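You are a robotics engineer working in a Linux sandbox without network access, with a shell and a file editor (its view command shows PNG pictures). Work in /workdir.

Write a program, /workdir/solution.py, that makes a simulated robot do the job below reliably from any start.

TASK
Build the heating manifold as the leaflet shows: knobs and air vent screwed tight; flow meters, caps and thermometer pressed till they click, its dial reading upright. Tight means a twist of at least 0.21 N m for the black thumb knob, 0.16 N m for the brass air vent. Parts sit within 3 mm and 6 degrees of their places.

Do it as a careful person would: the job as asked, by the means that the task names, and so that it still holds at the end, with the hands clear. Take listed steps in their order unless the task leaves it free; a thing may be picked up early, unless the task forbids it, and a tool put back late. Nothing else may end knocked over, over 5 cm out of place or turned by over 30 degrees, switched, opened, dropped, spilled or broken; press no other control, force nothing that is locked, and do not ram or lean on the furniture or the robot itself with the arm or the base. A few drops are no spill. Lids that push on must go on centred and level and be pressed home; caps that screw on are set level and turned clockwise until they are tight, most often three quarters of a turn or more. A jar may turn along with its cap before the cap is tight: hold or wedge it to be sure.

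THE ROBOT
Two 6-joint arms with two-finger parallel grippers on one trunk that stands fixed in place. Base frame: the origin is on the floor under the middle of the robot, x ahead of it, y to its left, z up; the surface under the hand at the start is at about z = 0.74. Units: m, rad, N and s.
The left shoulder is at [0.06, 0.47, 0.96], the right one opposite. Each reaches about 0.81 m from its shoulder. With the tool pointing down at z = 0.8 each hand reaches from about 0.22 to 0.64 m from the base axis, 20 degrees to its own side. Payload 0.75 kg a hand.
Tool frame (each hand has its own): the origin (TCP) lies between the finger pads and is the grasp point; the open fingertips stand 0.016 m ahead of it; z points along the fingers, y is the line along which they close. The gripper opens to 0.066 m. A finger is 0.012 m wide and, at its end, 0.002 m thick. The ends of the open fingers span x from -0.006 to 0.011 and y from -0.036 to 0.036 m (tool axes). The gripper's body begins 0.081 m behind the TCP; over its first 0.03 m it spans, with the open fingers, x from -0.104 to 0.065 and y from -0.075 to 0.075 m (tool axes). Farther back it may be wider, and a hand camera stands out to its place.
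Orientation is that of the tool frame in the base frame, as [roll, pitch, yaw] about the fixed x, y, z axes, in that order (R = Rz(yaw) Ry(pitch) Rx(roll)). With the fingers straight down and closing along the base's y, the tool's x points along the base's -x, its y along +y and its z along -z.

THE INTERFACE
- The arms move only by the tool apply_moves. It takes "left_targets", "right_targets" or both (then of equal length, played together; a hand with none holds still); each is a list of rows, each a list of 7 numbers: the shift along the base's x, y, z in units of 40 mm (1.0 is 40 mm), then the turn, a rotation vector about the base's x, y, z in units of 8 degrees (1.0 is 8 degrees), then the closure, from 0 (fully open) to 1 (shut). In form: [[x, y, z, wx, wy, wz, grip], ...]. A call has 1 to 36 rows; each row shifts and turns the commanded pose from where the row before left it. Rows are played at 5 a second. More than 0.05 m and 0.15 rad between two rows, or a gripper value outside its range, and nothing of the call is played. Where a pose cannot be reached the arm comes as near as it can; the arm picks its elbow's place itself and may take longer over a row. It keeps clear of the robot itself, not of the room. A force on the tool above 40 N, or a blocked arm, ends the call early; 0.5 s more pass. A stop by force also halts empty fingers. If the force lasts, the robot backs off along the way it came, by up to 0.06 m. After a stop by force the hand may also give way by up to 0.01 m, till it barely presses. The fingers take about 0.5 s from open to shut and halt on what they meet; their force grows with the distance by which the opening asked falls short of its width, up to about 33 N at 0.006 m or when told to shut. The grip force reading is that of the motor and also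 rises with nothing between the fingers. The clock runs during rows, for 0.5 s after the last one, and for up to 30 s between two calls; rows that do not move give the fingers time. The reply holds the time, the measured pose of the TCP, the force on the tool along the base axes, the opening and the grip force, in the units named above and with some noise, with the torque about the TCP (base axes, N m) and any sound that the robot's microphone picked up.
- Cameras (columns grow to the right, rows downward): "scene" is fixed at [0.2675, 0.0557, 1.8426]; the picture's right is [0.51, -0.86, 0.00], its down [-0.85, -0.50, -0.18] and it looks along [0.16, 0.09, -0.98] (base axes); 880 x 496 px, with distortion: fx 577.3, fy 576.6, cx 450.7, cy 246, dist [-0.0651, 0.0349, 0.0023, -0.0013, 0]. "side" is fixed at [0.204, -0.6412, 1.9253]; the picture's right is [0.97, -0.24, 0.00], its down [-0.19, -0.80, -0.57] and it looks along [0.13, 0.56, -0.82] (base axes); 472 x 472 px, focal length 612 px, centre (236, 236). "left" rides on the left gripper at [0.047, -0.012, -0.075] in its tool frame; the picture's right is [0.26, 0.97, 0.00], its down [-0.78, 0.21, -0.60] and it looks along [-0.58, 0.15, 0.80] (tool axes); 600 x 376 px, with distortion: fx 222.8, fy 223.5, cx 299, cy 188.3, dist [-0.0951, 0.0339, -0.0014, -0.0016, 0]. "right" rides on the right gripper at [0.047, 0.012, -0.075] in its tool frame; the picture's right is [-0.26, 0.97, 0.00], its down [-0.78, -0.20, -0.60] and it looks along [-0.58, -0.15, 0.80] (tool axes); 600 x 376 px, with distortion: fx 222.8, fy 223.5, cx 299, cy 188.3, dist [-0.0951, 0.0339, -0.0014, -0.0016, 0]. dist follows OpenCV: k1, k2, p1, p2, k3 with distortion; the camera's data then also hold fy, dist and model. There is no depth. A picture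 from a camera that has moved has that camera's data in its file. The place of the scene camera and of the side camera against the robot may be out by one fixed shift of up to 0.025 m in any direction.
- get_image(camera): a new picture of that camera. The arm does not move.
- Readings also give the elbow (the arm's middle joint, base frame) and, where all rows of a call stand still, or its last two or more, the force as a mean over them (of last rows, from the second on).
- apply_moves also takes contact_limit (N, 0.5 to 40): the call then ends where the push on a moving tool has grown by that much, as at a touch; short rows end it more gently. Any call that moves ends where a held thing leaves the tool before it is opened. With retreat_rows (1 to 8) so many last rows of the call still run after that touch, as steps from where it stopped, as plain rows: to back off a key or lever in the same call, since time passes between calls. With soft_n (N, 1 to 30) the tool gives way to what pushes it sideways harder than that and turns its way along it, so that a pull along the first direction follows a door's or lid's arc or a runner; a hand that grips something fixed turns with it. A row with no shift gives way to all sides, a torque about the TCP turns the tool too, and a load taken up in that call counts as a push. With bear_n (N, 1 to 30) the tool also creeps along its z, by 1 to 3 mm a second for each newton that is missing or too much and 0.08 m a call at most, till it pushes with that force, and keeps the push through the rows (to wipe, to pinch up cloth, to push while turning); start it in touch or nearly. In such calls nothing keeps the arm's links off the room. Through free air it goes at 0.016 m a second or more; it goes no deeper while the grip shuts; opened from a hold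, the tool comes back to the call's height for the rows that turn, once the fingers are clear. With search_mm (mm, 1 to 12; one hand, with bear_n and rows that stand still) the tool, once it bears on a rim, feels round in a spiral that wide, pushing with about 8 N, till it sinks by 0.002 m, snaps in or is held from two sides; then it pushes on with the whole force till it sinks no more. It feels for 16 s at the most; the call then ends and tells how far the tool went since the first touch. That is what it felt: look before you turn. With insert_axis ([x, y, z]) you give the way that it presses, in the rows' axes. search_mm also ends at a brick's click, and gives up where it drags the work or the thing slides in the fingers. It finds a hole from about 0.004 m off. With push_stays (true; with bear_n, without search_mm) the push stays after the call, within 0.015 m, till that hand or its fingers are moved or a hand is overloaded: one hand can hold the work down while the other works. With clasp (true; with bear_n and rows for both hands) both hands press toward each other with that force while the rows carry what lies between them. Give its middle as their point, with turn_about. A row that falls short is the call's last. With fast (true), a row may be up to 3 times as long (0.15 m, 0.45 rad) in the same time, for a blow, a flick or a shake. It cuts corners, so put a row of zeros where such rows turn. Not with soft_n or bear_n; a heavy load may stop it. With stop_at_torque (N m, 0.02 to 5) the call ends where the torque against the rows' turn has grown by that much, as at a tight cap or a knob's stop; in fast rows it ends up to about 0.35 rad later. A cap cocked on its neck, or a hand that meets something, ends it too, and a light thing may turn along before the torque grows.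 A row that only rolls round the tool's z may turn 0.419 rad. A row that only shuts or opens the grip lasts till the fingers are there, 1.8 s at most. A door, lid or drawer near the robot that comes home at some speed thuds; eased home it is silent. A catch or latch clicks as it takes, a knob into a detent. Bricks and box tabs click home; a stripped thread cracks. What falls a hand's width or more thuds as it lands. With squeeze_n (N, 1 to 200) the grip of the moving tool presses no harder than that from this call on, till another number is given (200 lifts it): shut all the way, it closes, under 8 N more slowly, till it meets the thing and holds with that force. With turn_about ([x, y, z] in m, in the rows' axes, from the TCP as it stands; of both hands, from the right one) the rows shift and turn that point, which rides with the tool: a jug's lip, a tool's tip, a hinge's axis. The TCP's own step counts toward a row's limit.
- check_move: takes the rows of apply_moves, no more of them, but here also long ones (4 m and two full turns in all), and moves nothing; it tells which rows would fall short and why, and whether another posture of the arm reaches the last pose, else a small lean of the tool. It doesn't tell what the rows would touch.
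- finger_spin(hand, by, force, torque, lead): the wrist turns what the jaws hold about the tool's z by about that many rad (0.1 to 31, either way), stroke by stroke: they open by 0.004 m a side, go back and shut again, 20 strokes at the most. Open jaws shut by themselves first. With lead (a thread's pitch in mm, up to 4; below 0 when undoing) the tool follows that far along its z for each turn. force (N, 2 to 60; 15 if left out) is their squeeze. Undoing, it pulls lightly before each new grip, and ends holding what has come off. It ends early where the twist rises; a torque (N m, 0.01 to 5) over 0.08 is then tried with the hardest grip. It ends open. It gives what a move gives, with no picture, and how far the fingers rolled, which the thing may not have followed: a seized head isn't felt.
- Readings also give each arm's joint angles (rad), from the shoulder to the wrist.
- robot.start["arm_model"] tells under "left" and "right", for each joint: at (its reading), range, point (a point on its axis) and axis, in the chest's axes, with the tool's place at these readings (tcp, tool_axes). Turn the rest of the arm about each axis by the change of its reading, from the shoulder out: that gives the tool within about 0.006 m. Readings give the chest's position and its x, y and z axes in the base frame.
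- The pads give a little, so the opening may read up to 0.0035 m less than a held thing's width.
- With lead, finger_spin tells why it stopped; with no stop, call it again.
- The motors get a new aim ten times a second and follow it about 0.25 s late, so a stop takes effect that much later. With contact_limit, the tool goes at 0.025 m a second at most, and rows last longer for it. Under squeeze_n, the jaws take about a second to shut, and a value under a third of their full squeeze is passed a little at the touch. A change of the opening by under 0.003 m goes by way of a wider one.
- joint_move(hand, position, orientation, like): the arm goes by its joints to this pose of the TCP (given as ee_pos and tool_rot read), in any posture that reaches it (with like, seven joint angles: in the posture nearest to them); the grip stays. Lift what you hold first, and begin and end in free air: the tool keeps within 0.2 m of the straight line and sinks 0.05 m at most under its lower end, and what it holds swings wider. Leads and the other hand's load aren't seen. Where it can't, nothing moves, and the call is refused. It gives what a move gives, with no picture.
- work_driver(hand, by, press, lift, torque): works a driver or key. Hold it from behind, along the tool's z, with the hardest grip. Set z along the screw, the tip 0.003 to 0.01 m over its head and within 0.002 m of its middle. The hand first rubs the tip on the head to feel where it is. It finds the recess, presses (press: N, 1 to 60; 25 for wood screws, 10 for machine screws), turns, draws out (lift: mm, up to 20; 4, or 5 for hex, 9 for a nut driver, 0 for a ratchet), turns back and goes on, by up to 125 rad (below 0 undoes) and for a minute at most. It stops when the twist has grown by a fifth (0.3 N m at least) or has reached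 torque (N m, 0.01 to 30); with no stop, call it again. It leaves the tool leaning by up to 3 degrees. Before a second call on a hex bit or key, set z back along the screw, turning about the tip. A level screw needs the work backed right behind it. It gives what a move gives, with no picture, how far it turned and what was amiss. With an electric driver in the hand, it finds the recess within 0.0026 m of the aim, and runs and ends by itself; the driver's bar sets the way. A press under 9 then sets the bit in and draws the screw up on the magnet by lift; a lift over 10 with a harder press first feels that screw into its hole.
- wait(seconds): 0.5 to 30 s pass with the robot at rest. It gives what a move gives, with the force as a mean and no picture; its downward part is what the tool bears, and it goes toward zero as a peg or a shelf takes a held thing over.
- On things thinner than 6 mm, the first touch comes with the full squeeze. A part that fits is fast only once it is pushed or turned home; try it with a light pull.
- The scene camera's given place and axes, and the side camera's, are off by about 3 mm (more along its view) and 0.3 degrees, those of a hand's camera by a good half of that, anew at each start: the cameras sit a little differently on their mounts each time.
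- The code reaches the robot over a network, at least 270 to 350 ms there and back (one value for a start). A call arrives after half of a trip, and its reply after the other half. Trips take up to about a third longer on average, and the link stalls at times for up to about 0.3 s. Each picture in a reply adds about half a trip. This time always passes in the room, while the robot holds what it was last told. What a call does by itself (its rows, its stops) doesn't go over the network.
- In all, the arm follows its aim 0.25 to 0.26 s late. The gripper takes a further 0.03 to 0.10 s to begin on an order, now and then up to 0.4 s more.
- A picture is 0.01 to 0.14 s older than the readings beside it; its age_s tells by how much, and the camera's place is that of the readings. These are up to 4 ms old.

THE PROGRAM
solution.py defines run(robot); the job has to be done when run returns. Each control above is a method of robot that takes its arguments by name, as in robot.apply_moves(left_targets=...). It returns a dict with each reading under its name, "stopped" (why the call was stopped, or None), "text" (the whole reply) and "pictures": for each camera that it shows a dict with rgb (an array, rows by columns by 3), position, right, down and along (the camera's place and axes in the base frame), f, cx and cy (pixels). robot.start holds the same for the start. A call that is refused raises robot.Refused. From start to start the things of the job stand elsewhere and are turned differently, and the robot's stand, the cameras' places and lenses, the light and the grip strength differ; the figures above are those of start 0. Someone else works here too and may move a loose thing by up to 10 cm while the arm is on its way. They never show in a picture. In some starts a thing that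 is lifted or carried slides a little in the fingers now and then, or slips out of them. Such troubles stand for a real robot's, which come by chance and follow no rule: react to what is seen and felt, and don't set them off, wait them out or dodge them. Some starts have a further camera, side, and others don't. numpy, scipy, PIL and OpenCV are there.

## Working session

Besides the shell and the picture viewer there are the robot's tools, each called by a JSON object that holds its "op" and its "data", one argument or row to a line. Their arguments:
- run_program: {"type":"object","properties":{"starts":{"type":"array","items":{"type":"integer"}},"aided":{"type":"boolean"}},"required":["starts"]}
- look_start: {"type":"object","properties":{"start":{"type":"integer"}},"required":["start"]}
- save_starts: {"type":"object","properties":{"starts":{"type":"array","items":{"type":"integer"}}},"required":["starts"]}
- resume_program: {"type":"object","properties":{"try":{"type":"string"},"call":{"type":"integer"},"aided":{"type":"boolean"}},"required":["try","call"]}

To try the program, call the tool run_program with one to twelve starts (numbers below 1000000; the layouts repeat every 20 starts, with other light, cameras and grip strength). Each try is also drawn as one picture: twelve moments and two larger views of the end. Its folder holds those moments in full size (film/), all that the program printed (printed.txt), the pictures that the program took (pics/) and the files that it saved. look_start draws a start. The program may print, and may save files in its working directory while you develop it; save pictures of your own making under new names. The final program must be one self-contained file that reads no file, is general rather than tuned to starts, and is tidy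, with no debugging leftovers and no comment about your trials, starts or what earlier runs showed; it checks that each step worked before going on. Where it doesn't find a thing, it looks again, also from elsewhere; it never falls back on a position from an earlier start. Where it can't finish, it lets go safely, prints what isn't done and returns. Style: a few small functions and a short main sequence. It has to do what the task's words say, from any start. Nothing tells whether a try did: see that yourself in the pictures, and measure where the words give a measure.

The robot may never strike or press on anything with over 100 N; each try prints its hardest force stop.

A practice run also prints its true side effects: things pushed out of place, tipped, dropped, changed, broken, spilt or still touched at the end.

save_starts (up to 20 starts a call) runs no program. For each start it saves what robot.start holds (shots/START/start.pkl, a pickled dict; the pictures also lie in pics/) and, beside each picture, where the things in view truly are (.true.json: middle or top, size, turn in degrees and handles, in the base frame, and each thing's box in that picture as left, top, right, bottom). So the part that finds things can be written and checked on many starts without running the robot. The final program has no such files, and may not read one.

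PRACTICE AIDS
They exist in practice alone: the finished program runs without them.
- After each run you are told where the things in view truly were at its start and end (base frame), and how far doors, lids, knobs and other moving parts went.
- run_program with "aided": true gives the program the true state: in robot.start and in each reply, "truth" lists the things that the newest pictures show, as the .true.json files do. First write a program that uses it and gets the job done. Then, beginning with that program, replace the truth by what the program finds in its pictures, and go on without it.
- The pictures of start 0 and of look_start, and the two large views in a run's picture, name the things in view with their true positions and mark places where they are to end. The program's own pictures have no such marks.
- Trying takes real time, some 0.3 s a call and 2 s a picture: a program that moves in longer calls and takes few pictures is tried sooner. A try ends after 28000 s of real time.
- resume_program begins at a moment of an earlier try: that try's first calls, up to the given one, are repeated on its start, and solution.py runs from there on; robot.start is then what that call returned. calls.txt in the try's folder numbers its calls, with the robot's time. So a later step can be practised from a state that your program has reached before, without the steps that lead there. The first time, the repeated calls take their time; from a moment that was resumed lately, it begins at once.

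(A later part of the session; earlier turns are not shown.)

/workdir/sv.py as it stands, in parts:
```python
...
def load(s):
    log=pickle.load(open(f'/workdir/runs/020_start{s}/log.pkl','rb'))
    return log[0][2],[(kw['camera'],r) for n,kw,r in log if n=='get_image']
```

```bash
cd /workdir && ls runs | tail -8; ls runs/024_start140; sed -n 1,200p runs/024_start141/log.txt | cut -c1-220 | head -110
```

```text
023_start136
023_start137
023_start138
023_start139
024_start140
024_start141
024_start142
024_start149
calls.txt
film
film.png
log.pkl
log.txt
pics
printed.txt
solution.py
   0     0 survey 0
   1     5   travel R (9.3 -226.6 1008.0|-0.0 0.0 y-79.0) ->  [-0.3 1.2 -7.2|0.2 -0.9 0.2]
   2    11   travel L (9.3 226.6 1008.0|-0.0 -0.0 y79.0) ->  [-0.9 -1.3 -3.4|-0.0 -0.7 -0.2]
   3    11   fit#0 plate 0.66/1.00 [-2.3 -4.1 9.3|-0.0 0.0 -0.0]
   3    11   fit#1 plate 0.59/1.00 [-2.1 -4.1 8.4|-0.0 0.0 -0.0]
   3    11   fit#2 plate 0.36/1.00 [3.5 -13.5 3.2|0.1 -0.1 0.2]
   3    11   fit#3 plate 0.36/1.00 [3.5 -13.5 2.8|0.1 -0.1 0.2]
   3    11   fit#4 plate 0.16/1.00 [-6.4 -0.4 -5.9|0.0 -0.0 -0.2]
   3    11   fit#5 plate 0.15/1.00 [-6.2 1.8 -8.1|-0.0 -0.0 0.0]
   3    11   fit#6 plate 0.21/0.75 [-19.6 -3.3 -12.6|-0.0 -0.0 0.1]
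   3    11   fit#7 plate 0.22/0.74 [-19.9 -3.7 -1.7|0.0 -0.0 0.2]
   3    11   fit#8 plate 0.23/0.81 [-19.6 3.4 -12.6|-0.0 -0.0 0.1]
   3    11   fit#9 plate 0.23/0.81 [-19.6 4.5 -10.8|-0.0 0.0 0.0]
   3    11   fit#10 plate 0.22/0.77 [-19.7 -2.7 -7.4|-0.0 -0.1 0.1]
   3    11   fit#11 plate 0.22/0.76 [-20.0 -0.2 -0.4|-0.0 -0.1 0.1]
   4    18   travel R (380.8 -49.0 918.6|9.6 11.4 y-130.0) ->  [1.5 0.3 9.7|0.6 -0.6 -0.3]
   5    18   fit#12 assembly 0.66/0.83 [-5.9 -16.3 -2.3|-0.6 -0.4 0.6]
   6    23   travel R (440.1 -88.7 918.6|1.3 14.9 y-95.0) ->  [0.8 -0.2 -0.9|-0.4 -1.0 0.1]
   7    23   fit#13 assembly 0.68/1.00 [-2.0 -0.1 -0.6|-0.1 0.3 0.1]
   8    28   travel R (570.6 -150.0 918.7|20.0 0.0 y180.0) ->  [0.3 -1.8 3.6|2.0 -0.4 -0.1]
   9    28   fit#14 assembly 0.00/0.00 [0.0 0.0 0.0|0.0 0.0 0.0]
  10    36   travel R (450.0 -349.4 918.7|0.0 20.0 y-90.0) ->  [-1.3 1.9 -8.7|-1.6 -1.7 0.4]
  11    36   fit#15 assembly 0.65/1.00 [-3.4 0.3 -2.1|-0.1 0.5 0.3]
  12    40   travel R (407.6 -245.8 917.3|5.0 -8.6 y-60.0) ->  [-1.2 -0.2 1.2|-0.3 -0.4 -0.0]
  13    40   fit#16 assembly 0.61/0.45 [1.0 0.3 0.6|0.0 -0.0 -0.1]
  14    45   travel R (250.0 -245.2 917.3|-0.0 -10.0 y-90.0) ->  [-1.8 -1.2 -5.0|0.9 0.8 -0.6]
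  15    45   fit#17 assembly 0.53/0.51 [0.8 2.3 3.1|0.3 -0.2 0.1]
  16    51   travel R (214.8 -100.0 917.3|-10.0 0.0 y180.0) ->  [-1.5 -0.3 4.5|2.1 0.4 -0.0]
  17    51   fit#18 assembly 0.59/0.43 [1.5 2.7 3.0|0.3 -0.3 0.2]
  18    58   travel R (9.3 -226.6 1008.0|-0.0 0.0 y-79.0) ->  [0.5 -2.4 -5.8|0.6 -1.2 -0.1]
  19    64   travel L (381.0 219.2 918.6|11.4 -9.6 y140.0) ->  [2.9 1.0 3.0|-0.6 -0.7 0.5]
  20    64   fit#19 assembly 0.65/0.67 [-0.5 -21.4 5.1|-0.7 -1.6 0.3]
  21    70   travel L (470.0 229.4 918.7|0.0 -20.0 y90.0) ->  [-0.3 -0.7 4.0|0.4 -1.0 0.2]
  22    70   fit#20 assembly 0.60/1.00 [-1.8 -0.5 0.6|-0.2 0.3 0.1]
  23    75   travel L (530.5 99.7 918.7|17.2 -9.8 y150.0) ->  [-2.0 -2.2 7.1|-1.8 -0.1 -0.3]
  24    75   fit#21 assembly 0.60/0.39 [0.7 -1.5 2.4|-0.4 -0.3 0.4]
  25    81   travel L (534.2 352.4 917.3|-8.6 -5.0 y-150.0) ->  [2.1 2.4 -6.8|-0.9 0.3 0.2]
  26    81   fit#22 assembly 0.44/0.05 [-0.3 2.0 -1.7|0.2 0.1 0.0]
  27    84   travel L (492.4 404.2 917.3|-5.0 -8.6 y-120.0) ->  [-0.0 0.2 -0.1|-0.5 -0.1 -0.2]
  28    84   fit#23 assembly 0.00/0.00 [0.0 0.0 0.0|0.0 0.0 0.0]
  29    89   travel L (532.4 401.4 918.3|4.3 2.5 y-150.0) ->  [-1.4 -0.7 0.2|1.0 -0.0 0.1]
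  30    89   fit#24 assembly 0.00/0.00 [0.0 0.0 0.0|0.0 0.0 0.0]
  31    93   travel L (294.2 347.6 917.3|-8.6 5.0 y150.0) ->  [-0.8 -0.6 -6.9|0.7 -0.1 -0.2]
  32    93   fit#25 assembly 0.67/0.51 [2.1 0.1 1.3|0.0 -0.4 -0.1]
  33    97   travel L (252.8 350.0 918.3|5.0 0.0 y180.0) ->  [0.1 -0.7 -1.8|-0.3 0.3 0.1]
  34    97   fit#26 assembly 0.00/0.00 [0.0 0.0 0.0|0.0 0.0 0.0]
  35   102   travel L (212.8 250.0 918.3|5.0 0.0 y180.0) ->  [-0.3 0.1 1.2|-0.5 -0.1 0.1]
  36   102   fit#27 assembly 0.61/0.41 [2.2 -0.2 2.8|-0.1 -0.3 0.0]
  37   109   travel L (9.3 226.6 1008.0|-0.0 -0.0 y79.0) ->  [-1.5 1.8 0.6|-0.4 -0.7 0.2]
  37   109   found 21 of 21, cpu 18
  37   109       rack(404.7 310.2 740.1|-0.4 -0.1 y0.0) 0.73
  37   109       return bar(226.0 57.5 740.0|-0.4 -0.1 y178.6) 0.65
  37   109       supply bar(370.4 25.2 740.0|-0.1 0.0 y-177.2) 0.61
  37   109       bridge(575.3 -96.8 740.0|-0.2 0.1 y73.2) 0.89
  37   109       bridge(439.9 -156.9 740.0|-0.1 -0.1 y15.6) 0.82
  37   109       cap(294.8 -233.5 740.1|-0.0 0.0 y-0.0) 0.91
  37   109       cap(460.9 -247.5 740.1|-0.0 0.0 y0.0) 0.85
  37   109       knob(613.9 46.6 740.1|-0.0 -0.0 y-0.0) 0.84
  37   109       cap(692.5 -171.8 739.9|-0.1 0.1 y0.0) 0.84
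  37   109       thermometer(552.6 237.6 740.1|-0.0 0.1 y40.8) 0.83
  37   109       cap(318.7 -152.3 740.1|-0.0 0.0 y0.0) 0.80
  37   109       insert(588.2 350.3 740.1|0.0 -0.1 y0.0) 0.70
  37   109       insert(374.4 194.4 740.1|-0.1 0.0 y-0.0) 0.67
  37   109       flow meter(362.5 456.5 740.1|-0.1 -0.3 y-0.0) 0.66
  37   109       vent(356.9 397.1 740.1|-0.1 -0.3 y-0.0) 0.65
  37   109       insert(315.2 196.7 740.1|-0.1 -0.0 y-0.0) 0.63
  37   109       flow meter(519.3 428.2 740.1|-0.0 0.0 y0.0) 0.62
  37   109       knob(389.7 -304.0 740.1|-0.0 -0.0 y0.0) 0.62
  37   109       insert(468.6 230.5 740.1|-0.0 -0.0 y-0.0) 0.61
  37   109       flow meter(310.5 105.5 739.9|-0.0 0.1 y0.0) 0.58
  37   109       flow meter(220.0 280.6 740.0|0.1 -0.2 y0.0) 0.46
  37   109   ->  cpu22
  37   109 do_step 0
  37   109   next_move 0 -> Move(5.3 knob(613.9 46.6 740.1|-0.0 -0.0 y-0.0) L tilt36 w29 aside)
  37   109   pick Move(5.3 knob(613.9 46.6 740.1|-0.0 -0.0 y-0.0) L tilt36 w29 aside)
  37   109     approach L knob(613.9 46.6 740.1|-0.0 -0.0 y-0.0) (-1.4 1.2 23.5|26.8 -22.2 y140.0) 53
  38   135       travel L (612.5 47.7 818.6|26.8 -22.2 y140.0) ->  [4.9 -4.8 18.9|-0.8 -1.2 -0.1]
  39   135       fit#28 knob 0.72/1.00 [-0.7 -1.0 1.9|-0.1 -0.1 -0.0]
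  42   139       fit#29 knob 0.61/1.00 [-0.1 0.1 0.0|-0.0 -0.2 0.0]
  48   148       settle L (611.6 46.9 765.5|27.1 -22.3 y139.9) -> True [0.5 -0.4 1.6|-0.0 0.4 -0.1]
  48   148       -> (613.1 45.6 741.9|-0.3 0.1 y0.0)
  49   150     shut L knob 29 ->  w28.0 F[ 2 -2  3]
  51   152     fit#30 knob 0.60/0.94 [2.7 -0.5 -1.1|-0.2 -0.8 -0.1]
  51   152     fit#31 knob 0.61/0.94 [3.1 -0.7 -1.3|-0.0 -1.1 -0.3]
  51   152   drop_off L False -> (300.0 -76.0 740.0|0.0 0.0 y0.0),(0.0 0.0 0.0|0.0 0.0 y-60.0)
  51   152   set_down L (300.0 -76.0 740.0|0.0 0.0 y-60.0)
  52   158     travel L (300.4 -71.9 797.9|-5.5 -35.2 y80.1) ->  [-3.9 -0.8 -5.4|0.3 -0.8 0.4]
  53   158     fit#32 knob 0.59/0.95 [0.2 -0.0 -0.0|-0.0 -0.3 -0.2]
  53   158     fit#33 knob 0.59/0.94 [0.1 -0.1 -0.0|-0.2 -0.3 -1.1]
  55   162     settle L (300.4 -71.9 774.9|-5.7 -35.2 y80.4) -> True [0.1 -0.3 1.2|0.6 0.4 0.1]
  56   163     lower L (300.0 -76.0 740.0|0.0 0.0 y-60.0) 4 -> 4.236 [-0.0 0.7 4.2|-0.6 -0.3 0.1]w28.0 F[0 0 3]
  57   165     lower L (300.0 -76.0 740.0|0.0 0.0 y-60.0) 1 -> 1.668 [-0.5 1.1 1.7|-0.5 -0.2 0.1]w28.0 F[-2  5  5]
  58   166     lower L (300.0 -76.0 740.0|0.0 0.0 y-60.0) -2 -> 1.689 [0.5 -2.4 1.7|-1.5 -0.5 0.2]w28.0 F[-1  4  9]
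  61   171     let_go L 39 -> 
  62   171     fit#34 knob 0.64/1.00 [0.7 1.1 2.8|-0.2 -0.0 -0.0]
  62   171   next_move 0 -> Move(2.5 supply bar(370.4 25.2 740.0|-0.1 0.0 y-177.2) L tilt10 w21 own)
  62   171   pick Move(2.5 supply bar(370.4 25.2 740.0|-0.1 0.0 y-177.2) L tilt10 w21 own)
  62   171     approach L supply bar(370.4 25.2 740.0|-0.1 0.0 y-177.2) (-4.8 0.0 47.3|10.0 -0.0 y-0.0) 45
  63   178       travel L (375.2 25.4 842.3|-9.9 -0.5 y-177.2) ->  [1.9 0.5 -0.1|-2.0 -0.2 0.4]
  64   178       fit#35 supply bar 0.68/0.88 [2.0 -1.1 1.1|0.4 -0.8 -0.1]
  64   178       fit#36 supply bar 0.51/0.85 [1.9 -0.9 0.9|0.7 -0.8 -0.0]
  64   178       fit#37 supply bar 0.55/0.86 [2.0 -1.1 1.3|0.3 -0.7 -0.1]
  67   182       fit#38 supply bar 0.65/0.79 [-0.6 -0.1 0.4|-0.3 -0.4 -0.1]
  67   182       fit#39 supply bar 0.58/0.66 [-0.7 0.1 0.3|0.1 -0.3 -0.0]
  67   182       fit#40 supply bar 0.53/0.79 [-0.6 -0.1 0.3|-0.2 -0.4 -0.1]
  68   184       settle L (375.6 24.1 788.8|-8.8 -0.3 y-177.5) -> True [0.4 0.2 -0.4|0.2 -0.3 -0.2]
  68   184       -> (371.7 24.0 741.4|-1.2 -0.1 y-177.5)
  69   185     shut L supply bar 21 ->  w21.2 F[ 2 -4  4]
  71   188     fit#41 supply bar 0.61/0.65 [0.0 -0.5 -0.1|-0.4 0.0 0.1]
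  71   188     fit#42 supply bar 0.62/0.66 [0.0 -0.5 -0.1|-0.4 0.1 0.1]
```

```bash
cd /workdir && cat src/e_world.py src/b_models.py
```

```text
# ---------------------------------------------------------------- finding things

# For each kind: the ways it may rest, each as its lean in degrees and the height at which it shows best.
RESTS = {
    "plate": [(0, 14)], "rack": [(0, 18.5)], "supply bar": [(0, 31)], "return bar": [(0, 31)],
    "bridge": [(0, 15.5)], "knob": [(0, 15)], "vent": [(0, 42), (90, 15)],
    "flow meter": [(0, 48), (0, 24), (95, 12), (55, 25)], "insert": [(0, 18), (76, 12)], "cap": [(0, 25), (90, 15)],
    "thermometer": [(0, 33.6), (61, 18)],
}
BASES, BARS = ("plate", "rack"), ("supply bar", "return bar")
SLENDER = ("vent", "flow meter", "insert", "cap")
ROUND = (*SLENDER, "knob", "thermometer")


def stencils(canvas, reach):
    """For each colour of a painted model, weights that count it inside the model and against it around."""
    inside = (canvas != NOTHING).astype(np.uint8)
    ring = cv2.dilate(inside, None, iterations=reach) - cv2.dilate(inside, None)
    areas = np.bincount(canvas.ravel(), minlength=NOTHING)[:NOTHING]
    for colour in np.flatnonzero(areas):
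        share = np.sqrt(areas[colour]) / np.sqrt(areas).sum()
        yield colour, np.float32(share * ((canvas == colour) / areas[colour] - 0.7 * ring / max(ring.sum(), 1)))


def on_grid(points):
    return (points[..., 1::-1] - GRID[0, 0, ::-1]) / CELL


def dial_turn(view, place):
    """The turn of a thermometer's frame that lays its x axis through the top of the dial.

    Six figures stand round the dial, 60 degrees apart; the needle, at room temperature, tells them apart.
    """
    angles, radii = np.meshgrid(np.arange(360) * DEG, np.arange(4, 12.5, 0.5))
    points = np.dstack([radii * np.cos(angles), radii * np.sin(angles), np.full(radii.shape, 33.6)]) * MM
    logs = cv2.remap(view.logs, np.float32(view.project(apply(place, points))), None, cv2.INTER_LINEAR)
    ink, redness = -logs[4:, :, 0].mean(0), (logs[..., 0] - logs[..., 1]).mean(0)
    tops = np.angle(ink @ np.exp(6j * angles[0])) / 6 + np.arange(6) * 60 * DEG
    needle = np.exp(25 * (np.cos(angles[0] - tops[:, None] - 81 * DEG) - 1))
    return pose(turn=(0, 0, tops[(needle @ redness).argmax()]))


class Thing:
    """Something on the bench: its pose, how surely it was seen there, and what it is mounted on, if it is."""

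    def __init__(self, kind, place):
        self.kind, self.place, self.model = kind, place, MODELS[kind]
        self.score, self.base = 0.0, None

    @property
    def middle(self):
        return apply(self.place, self.model.middle)

    @property
    def upright(self):
        return self.place[2, 2] > np.cos(12 * DEG)

    @property
    def heights(self):
        """How high it reaches over each cell of the grid."""
        canvas = np.zeros(GRID.shape[:2], np.float32)
        for _, corners in self.model.posed(self.place):
            fill(canvas, on_grid(corners), corners[:, 2].max() - BENCH)
        return canvas

    def doubt(self, across):
        """Covariance of its pose: small in height and lean if it stands on the bench."""
        lifted = self.upright and self.place[2, 3] > BENCH + 3 * MM
        height, lean = (6, 2) if lifted else (0.3, 0.3) if self.upright else (across / 1.5, 2.3 * across)
        return wobble(self.place, self.model.middle, across, height, lean, 0 if self.kind in ROUND else 0.7 * across)

    def clashes(self, other):
        def inside(a, b):
            return (b.model.depths(apply(inverse(b.place) @ a.place, a.model.core)) < 0).any()
        return np.linalg.norm(self.middle - other.middle) < 0.3 and (inside(self, other) or inside(other, self))

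    def colours_in(self, view, place):
        """How well the picture's colours agree with the model's."""
        pixels = view.project(apply(place, self.model.corners))
        low, high = np.clip([pixels.min(0) - 7, pixels.max(0) + 8], [(0, 0), (1, 1)], [view.size - 1, view.size]).astype(int)
        canvas = self.model.paint((high - low)[::-1], lambda points: view.project(points) - low, place)
        materials = view.materials[:, low[1]:high[1], low[0]:high[0]]
        agreement = sum((stencil * materials[colour]).sum() for colour, stencil in stencils(canvas, 5)) / 255
        if self.kind in BARS:
            spots = np.array([[(x, end * y, BAR_HEIGHT) for x in range(-10, 11, 2) for end in (1, -1)] for y in (104, 111)])
            logs = cv2.remap(view.logs, np.float32(view.project(apply(place, spots * MM))), None, cv2.INTER_LINEAR)
            redness = np.mean((logs[0] - logs[1]) @ (1, 0, -1))
            agreement += 0.3 * np.tanh(5 * redness) * (1 if self.kind == "supply bar" else -1)
        return agreement

    def examine(self, views, doubt):
        """Fits the model in the views that show it best; each one narrows down the pose for the next."""
        core = apply(self.place, self.model.core[::7])
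        worth = np.array([view.sharpness(core).mean() * view.sees(core).mean() ** 2 for view in views])
        if self.kind in SLENDER:
            sights = unit(np.array([view.camera[:3, 3] for view in views]) - self.middle)
            worth *= 0.1 + ramp(np.linalg.norm(np.cross(sights, self.place[:3, 2]), axis=1), 0.2, 0.55)
        noise, marks, self.score = spread(1.5, 1.5, 0.4, 0.3), [], 0.0
        for index in np.argsort(-worth)[:4]:
            if worth[index] < 0.12 * worth.max() + 1e-3 or marks and max(marks)[0] < 0.16 + 0.08 * len(marks):
                break
            fit = Fit(views[index], self.model, self.place, doubt + noise)
            marks.append((fit.score, self.colours_in(views[index], fit.place), np.sqrt(worth[index])))
            if fit.score > 0.35:
                self.place = nudged(self.place, doubt @ np.linalg.solve(doubt + noise, difference(fit.place, self.place)))
                weight = fit.information @ np.linalg.inv(np.eye(6) + noise @ fit.information)
                doubt = doubt @ np.linalg.inv(np.eye(6) + weight @ doubt)
        if marks:
            marks = np.array(marks)
            edges, colours = np.average(marks[:, :2], 0, marks[:, 2])
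            self.score = edges * (0.5 + 0.7 * colours)
        if self.kind == "thermometer" and self.score > 0.3:
            view = views[worth.argmax()]
            self.place = self.place @ dial_turn(view, Fit(view, self.model, self.place, noise).place)
        return self


def resting(model, lean, yaw):
    """The pose of a model that rests on the plane z = 0 with its middle over the origin."""
    place = pose(turn=(0, 0, yaw)) @ pose(turn=(0, lean * DEG, 0))
    place[:3, 3] = -np.r_[apply(place, model.middle)[:2], apply(place, model.corners)[:, 2].min()]
    return place


def layer(views, height, colours):
    """How much each of these colours shows at this height over the bench, as a mean over the views."""
    points, size = level(height), GRID.shape[1::-1]
    totals, weights = {colour: 0 for colour in colours}, 1e-4
    for view in views:
        weight = np.float32(view.sharpness(points.reshape(-1, 3))).reshape(points.shape[:2])
        weight, pixels = cv2.resize(cv2.erode(weight, None), size), cv2.resize(np.float32(view.project(points)), size)
        weights += weight
        for colour in colours:
            totals[colour] += weight * cv2.remap(view.materials[colour], pixels, None, cv2.INTER_LINEAR)
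    return {colour: total / weights / 255 for colour, total in totals.items()}


def surroundings(view, plate):
    """The cells of large pale things that are not of the job, and how high the leaflets and the wall stand."""
    grey = layer([view], 0, [GREY])[GREY]
    pale = cv2.morphologyEx(np.uint8((grey > 0.62) & (plate.heights == 0)), cv2.MORPH_CLOSE, None, iterations=4)
    foreign = cv2.dilate(cv2.erode(pale, None, iterations=20), None, iterations=22) > 0
    leaflets = np.logical_and.accumulate(foreign[::-1])[::-1]
    wall = np.logical_or.accumulate((np.median(grey, axis=0) > 0.2) & (GRID[0, :, 1] > 0.55))
    return foreign | wall, np.float32(2 * CELL * np.cumsum(leaflets, axis=0) + wall)


def proposals(views, kind, lean, height, unlikely):
    """Things of this kind that may rest on the bench, the likeliest first."""
    model, size = MODELS[kind], np.ptp(MODELS[kind].corners, axis=0).max()
    stride = 2 if size > 0.2 else 1
    colours = {colour: cv2.resize(shown, None, fx=1 / stride, fy=1 / stride, interpolation=cv2.INTER_AREA)
               for colour, shown in layer(views, height, set(model.colour)).items()}
    cells = cv2.resize(GRID, None, fx=1 / stride, fy=1 / stride, interpolation=cv2.INTER_AREA)
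    count, half = 1 if kind in ROUND and lean in (0, 180) else int(12 + 240 * size), int(0.6 * size / CELL / stride) + 6
    places = [resting(model, lean, yaw) for yaw in np.arange(count) * 2 * np.pi / count]
    best, which = np.zeros(cells.shape[:2], np.float32), np.zeros(cells.shape[:2], int)
    for index, place in enumerate(places):
        canvas = model.paint((2 * half + 1,) * 2, lambda points: points[:, 1::-1] / CELL / stride + half, place,
                             height * MM if count == 1 else np.inf)
        score = sum(cv2.filter2D(colours[colour], -1, stencil) for colour, stencil in stencils(canvas, 4 // stride))
        which[score > best], best = index, np.maximum(best, score)
    peaks = np.argwhere((best > 0.12) & (best == cv2.dilate(best, None, iterations=4 // stride)))
    best[np.broadcast_to(unlikely, GRID.shape[:2])[::stride, ::stride]] *= 0.4
    for i, j in peaks[np.argsort(-best[tuple(peaks.T)])]:
        yield Thing(kind, pose((*cells[i, j], BENCH)) @ places[which[i, j]])


def candidates(views, kind, count, known, foreign):
    """The likeliest things of this kind beside the known ones, each examined."""
    floor = np.max([thing.heights for thing in known if thing.kind in BASES] + [0 * GRID[..., 0]], axis=0)
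    unlikely = np.any([thing.heights > 0 for thing in known if thing.kind != "rack"] + [foreign], axis=0)
    for lean, height in RESTS[kind]:
        free = (thing for thing in proposals(views, kind, lean, height, unlikely)
                if not any(thing.clashes(other) for other in known if other.kind not in BASES))
        for thing in itertools.islice(free, count + (3 if lean else 9)):
            cells = thing.heights > 0
            thing.place = raised(thing.place, 0.6 * np.percentile(floor[cells], 50 if kind in ROUND else 90))
            thing.examine(views, thing.doubt(3.5))
            thing.score *= 1 - 0.3 * foreign[cells].mean()
            yield thing


def find(views, wanted, known, foreign, hints=()):
    """As many of the wanted kinds as the views show, beside the known things; hints tell where to look first."""
    hints = [thing.examine(views, thing.doubt(2.5)) for thing in hints]
    found = [thing for thing in hints if thing.score > 0.55]

    def missing(kind):
        return wanted.count(kind) - sum(thing.kind == kind for thing in found)

    for stage in (BASES, BARS, ("bridge",), ROUND):
        seen = [thing for kind in filter(missing, stage) for thing in candidates(views, kind, missing(kind), known + found, foreign)]
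        for thing in sorted(seen + [hint for hint in hints if hint.kind in stage], key=lambda thing: -thing.score):
            if thing.score > 0.3 and missing(thing.kind) and not any(thing.clashes(other) for other in found if other.kind not in BASES):
                found.append(thing)
    return found


# ---------------------------------------------------------------- the things on the bench

PORTS = (84, 42, 0, -42, -84)
SLOT, SADDLE = 37, 122
PLATE_TOP, SADDLE_TOP, STUD_TOP, BAR_HEIGHT, PORT_TOP = 12, 24, 76, 30, 44
RACK_TOP = 18
RACK_HOLES = list(itertools.product((99, 35.5, -19, -71.8, -124.5), (-29.8, 29.8)))


def plate_model():
    solids = [block(DARK, (-78, 78), (-156, 156), (0, PLATE_TOP))]
    for end in (1, -1):
        y = (end * (SADDLE - 10), end * (SADDLE + 10))
        solids += [block(GREY, (-60, 60), y, (PLATE_TOP, SADDLE_TOP)), block(GREY, (-21.4, 21.4), y, (SADDLE_TOP, 33)),
                   wedge(GREY, ((-21.4, 21.4), y, 33), ((-19, 19), y, 36)), drum(GREY, 3, (36, STUD_TOP), (0, end * SADDLE), 12)]
        for row, colour in ((1, RED), (-1, BLUE)):
            solids += [drum(GREY, 4.4, (PLATE_TOP, 16), (row * 69, end * 146), 12),
                       block(colour, (row * 25, row * 49), (end * 141, end * 148), (PLATE_TOP, 36)),
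                       block(GREY, (row * 52.6, row * 60), y, (SADDLE_TOP, 33)),
                       wedge(GREY, ((row * 52.6, row * 60), y, 33), ((row * 55, row * 60), y, 36))]
    return Model(solids)


def bar_model(band):
    def beam(colour, y, half):
        ring = np.array([(2.5 - half, -half), (half - 2.5, -half), (half, 2.5 - half), (half, half - 2.5)])
        x, z = np.vstack([ring, -ring]).T
        return (colour, *(np.c_[x, [end] * 8, z + BAR_HEIGHT / 2] for end in sorted(y, reverse=True)))

    solids = [beam(GREY, (-139, 139), 15), beam(band, (102.5, 105.5), 15.15), beam(band, (-102.5, -105.5), 15.15)]
    for y in PORTS:
        solids += [drum(BRASS, 10.7, (BAR_HEIGHT, PORT_TOP), (0, y)), bore(6, PORT_TOP, (0, y))]
    for y, (radius, span) in itertools.product(PORTS[:4], ((10.5, (15, 21)), (8, (21, 30)))):
        solids.append(moved(drum(BRASS, radius, span, sides=12), (0, y, 15), (0, -np.pi / 2, 0)))
    return Model(solids)


def turned(*steps, more=()):
    """A turned part from its steps: colour, radius, lower and upper height, and the upper radius of a cone."""
    return Model([drum(colour, radius, (low, high), top_radius=max(cone, default=None))
                  for colour, radius, low, high, *cone in steps] + list(more), 1.5)


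@functools.lru_cache(None)
def finger_model(opening, solid=False):
    """Both fingers in the tool's frame: their open frames, or their bulk, which hides things."""
    solids = []
    for side in (1, -1):
        def cut(x, z):
            return x, (side * (opening / 2 + 0.102 * (16 - z)), side * (opening / 2 + 2.5 + 0.29 * (16 - z))), z
        solids += [wedge(DARK, cut((-6.8, 12.9), -1.2), cut((-0.7, 8.9), 16)),
                   wedge(DARK, cut((-25.9, -16.5), -55.4), cut((-6.8, 3), -1.2)),
                   wedge(DARK, cut((11.2, 22.6), -42.8), cut((3, 12.9), -1.2)),
                   wedge(DARK, cut((22.9, 27.3), -55.4), cut((11.2, 25.2), -42.8)),
                   wedge(DARK, cut((-25, 26), -66), cut((-25.9, 27.3), -55.4))]
        if solid:
            solids += [wedge(DARK, cut((-22, 14), -46), cut((-6, 6), -1.2)),
                       block(DARK, (-27, 30.5), (side * (opening / 2 + 6), side * (opening / 2 + 33)), (-81, -46))]
    return Model(solids, 50 if solid else 2)


PLATE = plate_model()
MODELS = {
    "plate": PLATE,
    "rack": Model([block(WOOD, (-148, 148), (-52.5, 52.5), (0, RACK_TOP))] + [bore(6, RACK_TOP, at) for at in RACK_HOLES]),
    "supply bar": bar_model(RED),
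    "return bar": bar_model(BLUE),
    "bridge": Model([block(GREY, (-58, 58), (-10, 10), (7, 15)), block(GREY, (53, 58), (-10, 10), (0, 7)),
                     block(GREY, (-58, -53), (-10, 10), (0, 7)), bore(3.6, 15)]),
    "knob": turned((DARK, 8.5, 0, 5), (DARK, 14.4, 5, 18.5), more=[bore(3, 18.5)]),
    "vent": turned((BRASS, 5.2, 0, 12), (BRASS, 9.6, 12, 18.5), (BRASS, 14.2, 18.5, 56), (DARK, 3.6, 56, 64.5)),
    "flow meter": turned((BRASS, 5.6, 0, 11), (BRASS, 10.5, 11, 18), (RED, 9.6, 18, 28.5), (WHITE, 7.7, 28.5, 55.5),
                         (WHITE, 7.7, 55.5, 58, 6)),
    "insert": turned((BRASS, 5.6, 0, 10.5), (BRASS, 9.1, 10.5, 24.5), (GREY, 1.7, 24.5, 28.7)),
    "cap": turned((BLUE, 14, 0, 32.5), (BLUE, 14, 32.5, 35, 12)),
    "thermometer": turned((BRASS, 5.6, 0, 21), (GREY, 17.5, 21, 33.5), (WHITE, 17, 33.5, 33.6)),
}
```

```bash
cd /workdir && sed -n 110,135p runs/024_start141/log.txt | cut -c1-330; cat > /tmp/a.py <<'E'
import pickle,numpy as np
np.set_printoptions(precision=3,suppress=True,linewidth=200)
for r,a,b in (('141',69,74),('140',71,76),('149',99,104)):
    L=pickle.load(open(f'runs/024_start{r}/log.pkl','rb'))
    print('==',r)
    for n,name,kw,rep in L['calls']:
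        if a<=n<=b and name=='apply_moves':
            rows=np.array(kw.get('left_targets'))
            print(n,len(rows),'first rows mm',(rows[:4,:3]*40).round(1).tolist(),(rows[:4,3:6]*8).round(1).tolist())
            print('   ',rep['clock'],np.array(rep['left_ee_pos']),np.array(rep['left_tool_rot']),rep['left_ft_force'],rep['left_moment'],rep['left_joint angles'],rep['stopped'])
            print('   ',[ (t['name'],np.round(t['centre'],3).tolist(),t.get('yaw'),t.get('tilt')) for t in rep.get('truth',[]) if 'supply' in t['name']])
E
python3 - < /tmp/a.py
```

```text
  71   188     fit#42 supply bar 0.62/0.66 [0.0 -0.5 -0.1|-0.4 0.1 0.1]
  71   188   drop_off L True -> (519.7 64.8 764.0|0.0 0.0 y-0.0),(0.0 0.0 0.0|0.0 0.0 y0.0)
  71   188   mount L supply bar@(37, 0, 24) (0.0 0.0 0.0|0.0 0.0 y0.0)
  71   188     insert L supply bar@(37, 0, 24) (0.0 0.0 0.0|0.0 0.0 y0.0)
  72   190           !! apply_moves stopped in row 3 (left hand): the force on the tool passed its limit at 40 N (the readings are from after the stop); the commanded pose is now the measured one | stopped in row 3 (left hand): the force on the tool passed its limit at 40 N (the readings are from after the stop); the commanded p
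  72   190       TROUBLE in travel : stopped in row 3 (left hand): the force on the tool passed its limit at 40 N (the readings are from after the stop); the commanded pose is now the measured one
  72   190 free_hands 
  72   190   drop_off L -> (357.4 -30.0 740.1|0.0 0.0 y0.0),(0.0 0.0 0.0|0.0 0.0 y0.0)
  72   190   set_down L (357.4 -30.0 740.1|0.0 0.0 y0.0)
  73   196         !! apply_moves None | left hand out of reach, approached as far as the arm can: row 26 (row 26: the arm is stretched; short by 0.004 m and 0.07 rad)
  74   198         !! apply_moves stopped in row 6 (left hand): the force on the tool passed its limit at 40 N (the readings are from after the stop); the commanded pose is now the measured one | stopped in row 6 (left hand): the force on the tool passed its limit at 40 N (the readings are from after the stop); the commanded pos
  74   198     TROUBLE in travel : stopped in row 6 (left hand): the force on the tool passed its limit at 40 N (the readings are from after the stop); the commanded pose is now the measured one
  76   202   let_go L 32.6 -> 
  77   209   travel L (9.3 226.6 1008.0|-0.0 -0.0 y79.0) ->  [-2.7 1.5 -12.8|0.9 1.3 0.1]
  77   209 survey 0
  79   214   travel R (380.8 -49.0 918.6|9.6 11.4 y-130.0) ->  [3.1 1.3 10.2|0.7 -0.5 -0.1]
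  80   214   fit#43 assembly 0.51/0.81 [-0.7 0.9 0.3|0.1 0.1 0.2]
  81   219   travel R (440.1 -88.7 918.6|1.3 14.9 y-95.0) ->  [-1.3 -1.3 0.5|-0.3 -0.8 0.2]
  82   219   fit#44 assembly 0.61/1.00 [-1.5 -0.1 -0.7|-0.0 0.2 0.2]
  83   225   travel R (570.6 -150.0 918.7|20.0 0.0 y180.0) ->  [0.5 -2.9 2.9|2.0 -0.3 -0.2]
  84   225   fit#45 assembly 0.00/0.00 [0.0 0.0 0.0|0.0 0.0 0.0]
  85   232   travel R (450.0 -349.4 918.7|0.0 20.0 y-90.0) ->  [-0.7 1.4 -8.7|-1.4 -2.0 0.4]
  86   232   fit#46 assembly 0.58/1.00 [-3.4 0.2 -1.8|-0.1 0.3 0.2]
  87   237   travel R (407.6 -245.8 917.3|5.0 -8.6 y-60.0) ->  [-1.1 0.3 -0.2|-0.5 -0.1 -0.5]
  88   237   fit#47 assembly 0.58/0.44 [0.1 -0.5 -1.1|-0.1 0.0 -0.1]
  89   241   travel R (250.0 -245.2 917.3|-0.0 -10.0 y-90.0) ->  [-1.6 -1.0 -3.9|0.8 0.8 -0.0]
== 141
69 1 first rows mm [[0.0, 0.0, 0.0]] [[0.0, 0.0, 0.0]]
    185.3 [0.366 0.004 0.786] [-3.123 -0.133 -3.084] [5.0, -6.4, 5.9] [0.59, 0.17, -0.11] [0.946, 0.983, 0.0, 0.902, 0.127, 1.314, 0.969] None
    [('red-banded supply bar', [0.372, 0.01, 0.762], 92.0, 0)]
70 7 first rows mm [[3.2, -4.4, 24.5], [0.9, -1.2, 17.8], [-0.2, 0.2, 13.2], [-0.2, 0.2, 11.6]] [[-1.5, -1.1, 0.0], [-0.5, -0.4, 0.0], [-0.0, -0.0, 0.0], [-0.0, -0.0, 0.0]]
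    187.6 [0.362 0.01  0.806] [ 3.11  -0.164 -3.079] [15.4, -21.6, -20.1] [-0.29, -0.12, -0.01] [0.946, 0.977, 0.0, 0.848, 0.124, 1.433, 0.981] None
    [('red-banded supply bar', [0.366, 0.017, 0.782], 92.0, 3)]
72 36 first rows mm [[-0.3, 0.4, 19.0], [-0.5, 0.6, 31.1], [-0.6, 0.7, 31.1], [-0.4, 0.4, 18.9]] [[-0.0, -0.0, 0.0], [-0.0, 0.0, 0.0], [-0.0, 0.0, 0.0], [-0.0, 0.0, 0.0]]
    189.8 [0.362 0.011 0.822] [ 3.094 -0.174 -3.077] [4.0, -6.2, -4.4] [0.21, 0.08, 0.0] [0.944, 0.974, 0.0, 0.801, 0.124, 1.501, 0.988] stopped in row 3 (left hand): the force on the tool passed its limit at 40 N (the readings are from after the stop); the commanded pose is now the measured one
    [('red-banded supply bar', [0.366, 0.018, 0.798], 92.0, 4)]
73 36 first rows mm [[3.6, -5.0, 42.0], [-0.4, 0.5, 26.0], [-0.5, 0.6, 25.9], [-0.3, 0.4, 15.8]] [[-2.2, -1.6, 0.0], [-0.0, 0.0, 0.0], [-0.0, 0.0, 0.0], [-0.0, 0.0, 0.0]]
    196.0 [ 0.356 -0.028  0.93 ] [-3.136 -0.007  1.316] [-0.7, 0.8, -2.7] [0.22, 0.09, 0.04] [1.035, 1.056, 0.0, 0.265, -0.002, 1.829, -0.792] None
    [('red-banded supply bar', [0.355, -0.028, 0.905], -16.0, 9)]
74 8 first rows mm [[-0.5, -1.3, 0.3], [-0.4, -1.0, 0.3], [0.0, 0.0, 0.0], [-0.1, 0.1, -23.3]] [[0.6, -0.6, -3.5], [0.5, -0.4, -2.7], [0.0, 0.0, 0.0], [0.6, 0.3, -0.0]]
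    198.1 [ 0.352 -0.024  0.857] [-3.091 -0.068  1.246] [-8.5, 15.7, -3.7] [-0.25, -0.43, -0.06] [1.044, 1.052, 0.0, 0.522, -0.019, 1.651, -0.85] stopped in row 6 (left hand): the force on the tool passed its limit at 40 N (the readings are from after the stop); the commanded pose is now the measured one
    [('red-banded supply bar', [0.352, -0.023, 0.83], -20.0, 5)]
== 140
71 7 first rows mm [[3.6, -4.4, 23.2], [0.0, 0.2, 11.6], [-0.0, 0.3, 13.2], [-0.0, 0.2, 11.6]] [[-1.5, -1.2, 0.0], [0.0, -0.0, 0.0], [0.0, -0.0, 0.0], [0.0, -0.0, 0.0]]
    190.5 [0.376 0.119 0.826] [3.096 0.285 2.569] [1.4, -1.8, -13.1] [-0.21, -0.09, 0.01] [0.894, 0.456, 0.0, 1.78, -0.216, 0.661, 0.482] None
    [('red-banded supply bar', [0.369, 0.122, 0.8], -93.0, 2)]
73 23 first rows mm [[-0.0, 0.3, 17.8], [-0.0, 0.5, 26.8], [-0.0, 0.4, 17.8], [5.1, -1.0, -16.8]] [[0.0, -0.0, 0.1], [0.0, -0.1, 0.1], [0.0, -0.0, 0.1], [1.7, 1.4, 0.2]]
    196.7 [0.564 0.094 0.853] [3.133 0.248 2.648] [-0.3, 0.0, -1.8] [0.18, 0.12, 0.03] [0.658, 0.979, 0.0, 0.696, -0.052, 1.225, 0.176] None
    [('red-banded supply bar', [0.556, 0.095, 0.827], -90.0, 3)]
74 4 first rows mm [[3.4, -0.5, 20.5], [0.8, 1.5, 2.4], [0.0, 0.0, 0.0], [0.0, 0.0, 0.0]] [[-1.4, -2.2, -0.2], [-0.4, -0.9, -0.2], [0.0, 0.0, 0.0], [0.0, 0.0, 0.0]]
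    198.6 [0.558 0.101 0.826] [3.122 0.223 2.639] [-2.5, 2.5, -3.9] [0.05, 0.08, 0.02] [0.654, 0.979, 0.0, 0.785, -0.058, 1.161, 0.171] stopped in row 4 (left hand): the force on the tool passed its limit at 40 N (the readings are from after the stop); the commanded pose is now the measured one
    [('red-banded supply bar', [0.55, 0.104, 0.8], -90.0, 3)]
75 17 first rows mm [[-0.2, 0.3, 17.3], [-0.4, 0.5, 26.1], [-0.3, 0.3, 17.3], [-10.9, -9.7, 0.3]] [[0.0, -0.0, 0.1], [0.0, -0.0, 0.1], [0.0, -0.0, 0.1], [-0.0, -0.1, 0.0]]
    200.9 [0.544 0.105 0.839] [3.093 0.154 2.641] [-12.4, 8.9, -5.5] [-0.07, -0.28, -0.07] [0.67, 0.97, 0.0, 0.745, -0.077, 1.283, 0.19] stopped in row 7 (left hand): the force on the tool passed its limit at 40 N (the readings are from after the stop); the commanded pose is now the measured one
    [('red-banded supply bar', [0.536, 0.107, 0.813], -90.0, 1)]
76 1 first rows mm [[0.0, 0.0, 0.0]] [[0.0, 0.0, 0.0]]
    202.4 [0.545 0.104 0.841] [3.095 0.157 2.641] [-6.6, 5.4, -2.0] [-0.15, -0.2, -0.05] [0.67, 0.972, 0.0, 0.738, -0.077, 1.286, 0.188] None
    [('red-banded supply bar', [0.537, 0.108, 0.798], -90.0, 0)]
== 149
99 2 first rows mm [[-0.7, -1.2, -1.5], [0.0, 0.0, 0.0]] [[-0.4, 0.2, -0.0], [0.0, 0.0, 0.0]]
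    248.6 [0.517 0.1   0.83 ] [-3.107  0.295  2.091] [-2.8, 1.7, -1.4] [0.11, 0.17, -0.06] [0.63, 0.799, 0.0, 1.127, 0.183, 0.967, -0.513] None
    [('red-banded supply bar', [0.507, 0.1, 0.804], -90.0, 2)]
100 2 first rows mm [[-0.3, -1.6, 0.4], [0.0, 0.0, 0.0]] [[-0.5, 0.1, -0.0], [0.0, 0.0, 0.0]]
    249.9 [0.516 0.098 0.829] [-3.094  0.299  2.094] [-8.4, 6.3, -2.4] [0.03, -0.02, -0.02] [0.63, 0.805, 0.0, 1.127, 0.199, 0.965, -0.518] None
    [('red-banded supply bar', [0.505, 0.098, 0.802], -90.0, 3)]
101 4 first rows mm [[4.8, -2.9, 46.7], [-0.2, 0.7, 19.1], [0.0, 0.0, 0.0], [0.0, 0.0, 0.0]] [[-1.8, -2.7, -0.0], [-0.2, -0.5, -0.0], [0.0, 0.0, 0.0], [0.0, 0.0, 0.0]]
    251.6 [0.514 0.098 0.839] [-3.079  0.271  2.095] [24.6, -17.6, -21.4] [-0.18, -0.14, 0.04] [0.63, 0.805, 0.0, 1.086, 0.192, 1.037, -0.506] None
    [('red-banded supply bar', [0.503, 0.1, 0.813], -90.0, 4)]
102 2 first rows mm [[2.3, 0.3, 4.9], [0.0, 0.0, 0.0]] [[-1.4, -2.5, 0.2], [0.0, 0.0, 0.0]]
    252.8 [0.513 0.101 0.836] [-3.084  0.265  2.094] [-11.0, 8.0, -3.8] [-0.05, -0.24, 0.02] [0.63, 0.803, 0.0, 1.1, 0.187, 1.028, -0.504] stopped in row 2 (left hand): the force on the tool passed its limit at 40 N (the readings are from after the stop); the commanded pose is now the measured one
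    [('red-banded supply bar', [0.502, 0.102, 0.809], -90.0, 4)]Traceback (most recent call last):
  File "<stdin>", line 9, in <module>
TypeError: len() of unsized object
```

```bash
cd /workdir && cat core.py replay.py | head -60; cat > /tmp/a.py <<'E'
import pickle,numpy as np
exec(open('core.py').read())
import matplotlib
E
python3 -c "import matplotlib" ; cat plot.py; ls runs | tr '\n' ' '
```

```text
import glob
exec(''.join(open(f).read() for f in sorted(glob.glob('/workdir/src/[a-h]_*.py'))))
from dev import camR,save,start,truth,Rot,pickle
def campose(p,R=None,T=None):
    M=np.eye(4);M[:3,:3]=camR(p) if R is None else R;M[:3,3]=p['position'] if T is None else T;return M
def draw(view,items,scale=2,crop=None,gamma=0.8,dot=2):
    im=cv2.resize((255*(view.picture['rgb']/255.)**gamma).astype(np.uint8),None,fx=scale,fy=scale,interpolation=cv2.INTER_CUBIC)
    for k,(m,T) in enumerate(items):
        o=Outline(view,m,T,3000)
        for p,r in zip(o.pixels,o.rim):
            q=((p+0.5)*scale-0.5).round().astype(int); im[q[1]:q[1]+dot,q[0]:q[0]+dot]=(0,255,0) if r else (255,0,255)
    if crop is not None: im=im[max(0,int(crop[1]*scale)):int(crop[3]*scale),max(0,int(crop[0]*scale)):int(crop[2]*scale)]
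    return np.ascontiguousarray(im[...,::-1])
def shape_fit(make,par,obs,free=None,rounds=(2,2,1.5,1.2,1,0.8,0.8,0.7),sig=1.0):
    """obs: list of [view,place,prior,guess]; joint fit of shape parameters and poses"""
    par=dict(par);keys=free or list(par);p0=dict(par)
    for reach in rounds:
        m=make(par);D=[]
        for k in keys:
            m2=make({**par,k:par[k]+1e-3}); D.append((m2.points-m.points)/1e-3 if m2.points.shape==m.points.shape else 0*m.points)
        D=np.stack(D,-1);n=len(keys);H=np.eye(n)/sig**2*0.1;g=-0.1*np.array([par[k]-p0[k] for k in keys])/sig**2;back=[]
        for ob in obs:
            v,T,pr,G=ob;o=Outline(v,m,T,800)
            if len(o.index)<12: back.append(None);continue
            off,w=o.offsets(v,reach);A=np.einsum('ni,nij->nj',o.normals,o.motion);B=np.einsum('nj,njk->nk',A[:,:3]@T[:3,:3],D[o.index]);w=w*min(1,o.stride/8)/0.25
            S=np.linalg.inv(pr+1e-14*np.eye(6));Haa=(A.T*w)@A+S;Hab=(A.T*w)@B;ga=(A.T*w)@off-S@difference(T,G);K=np.linalg.inv(Haa)
            H+=(B.T*w)@B-Hab.T@K@Hab;g+=(B.T*w)@off-Hab.T@K@ga;back.append((K,Hab,ga))
        dx=np.linalg.solve(H,g)
        for k,d in zip(keys,dx): par[k]+=d
        for ob,b in zip(obs,back):
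            if b: ob[1]=nudged(ob[1],b[0]@(b[2]-b[1]@dx))
    sd=np.sqrt(np.diag(np.linalg.inv(H)))
    print(', '.join('%s=%.2f(%.2f)'%(k,par[k],s) for k,s in zip(keys,sd)))
    return par
CAM={'left':(( 0.047,-0.012,-0.075)),'right':(0.047,0.012,-0.075)}
def toolpose(r,h):
    M=np.eye(4);M[:3,:3]=Rot.from_euler('xyz',r[h+'_tool_rot']).as_matrix();M[:3,3]=r[h+'_ee_pos'];return M
def group_fit(make,par,groups,free=None,rounds=(3,2,2,1.5,1.2,1,0.8,0.8),sig=1.0):
    """groups: [[(view,arg),...],place,prior,guess]"""
    par=dict(par);keys=free or list(par);p0=dict(par)
    for reach in rounds:
        cache={};n=len(keys);H=np.eye(n)/sig**2*0.1;g=-0.1*np.array([par[k]-p0[k] for k in keys])/sig**2;back=[]
        for ob in groups:
            vs,T,pr,G=ob;S=np.linalg.inv(pr+1e-14*np.eye(6));Haa=S.copy();Hab=np.zeros((6,n));ga=-S@difference(T,G)
            for v,arg in vs:
                if arg not in cache:
                    m=make(par,arg);D=[]
                    for k in keys:
                        m2=make({**par,k:par[k]+1e-3},arg); D.append((m2.points-m.points)/1e-3 if m2.points.shape==m.points.shape else 0*m.points)
                    cache[arg]=m,np.stack(D,-1)
                m,D=cache[arg];o=Outline(v,m,T,800)
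                if len(o.index)<12: continue
                off,w=o.offsets(v,reach);A=np.einsum('ni,nij->nj',o.normals,o.motion);B=np.einsum('nj,njk->nk',A[:,:3]@T[:3,:3],D[o.index]);w=w*min(1,o.stride/8)/0.25
                Haa+=(A.T*w)@A;Hab+=(A.T*w)@B;ga+=(A.T*w)@off;H+=(B.T*w)@B;g+=(B.T*w)@off
            K=np.linalg.inv(Haa);H-=Hab.T@K@Hab;g-=Hab.T@K@ga;back.append((K,Hab,ga))
        dx=np.linalg.solve(H,g)
        for k,d in zip(keys,dx): par[k]+=d
        for ob,b in zip(groups,back): ob[1]=nudged(ob[1],b[0]@(b[2]-b[1]@dx))
    sd=np.sqrt(np.diag(np.linalg.inv(H)))
    print(', '.join('%s=%.2f(%.2f)'%(k,par[k],s) for k,s in zip(keys,sd)))
import cv2,numpy as np
def plot(series,w=600,h=400,title=''):
    im=np.full((h,w,3),255,np.uint8);X=np.concatenate([s[0] for s in series]);Y=np.concatenate([s[1] for s in series])
    x0,x1,y0,y1=X.min(),X.max(),Y.min(),Y.max();C=[(255,0,0),(0,0,255),(0,160,0),(200,0,200),(0,140,200),(90,90,90)]
    for k,(x,y) in enumerate(series):
        p=np.c_[20+(np.array(x)-x0)/(x1-x0+1e-12)*(w-40),h-20-(np.array(y)-y0)/(y1-y0+1e-12)*(h-50)].astype(np.int32)
        cv2.polylines(im,[p],False,C[k%6],1,cv2.LINE_AA)
        for q in p: cv2.circle(im,tuple(map(int,q)),2,C[k%6],-1)
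    cv2.putText(im,'%s x %.3g..%.3g y %.3g..%.3g'%(title,x0,x1,y0,y1),(5,18),0,0.5,(0,0,0));return im
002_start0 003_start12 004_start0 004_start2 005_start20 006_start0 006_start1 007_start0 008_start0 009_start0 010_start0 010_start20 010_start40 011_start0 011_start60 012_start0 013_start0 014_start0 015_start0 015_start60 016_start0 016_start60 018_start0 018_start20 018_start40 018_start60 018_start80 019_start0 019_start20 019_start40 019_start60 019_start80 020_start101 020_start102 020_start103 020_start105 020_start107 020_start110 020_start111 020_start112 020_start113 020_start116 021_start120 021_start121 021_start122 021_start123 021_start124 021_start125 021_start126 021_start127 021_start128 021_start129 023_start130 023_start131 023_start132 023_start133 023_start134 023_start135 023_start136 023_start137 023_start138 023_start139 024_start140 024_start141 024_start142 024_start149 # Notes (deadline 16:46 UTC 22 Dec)
  File "<string>", line 1, in <module>
    import matplotlib
ModuleNotFoundError: No module named 'matplotlib'
```

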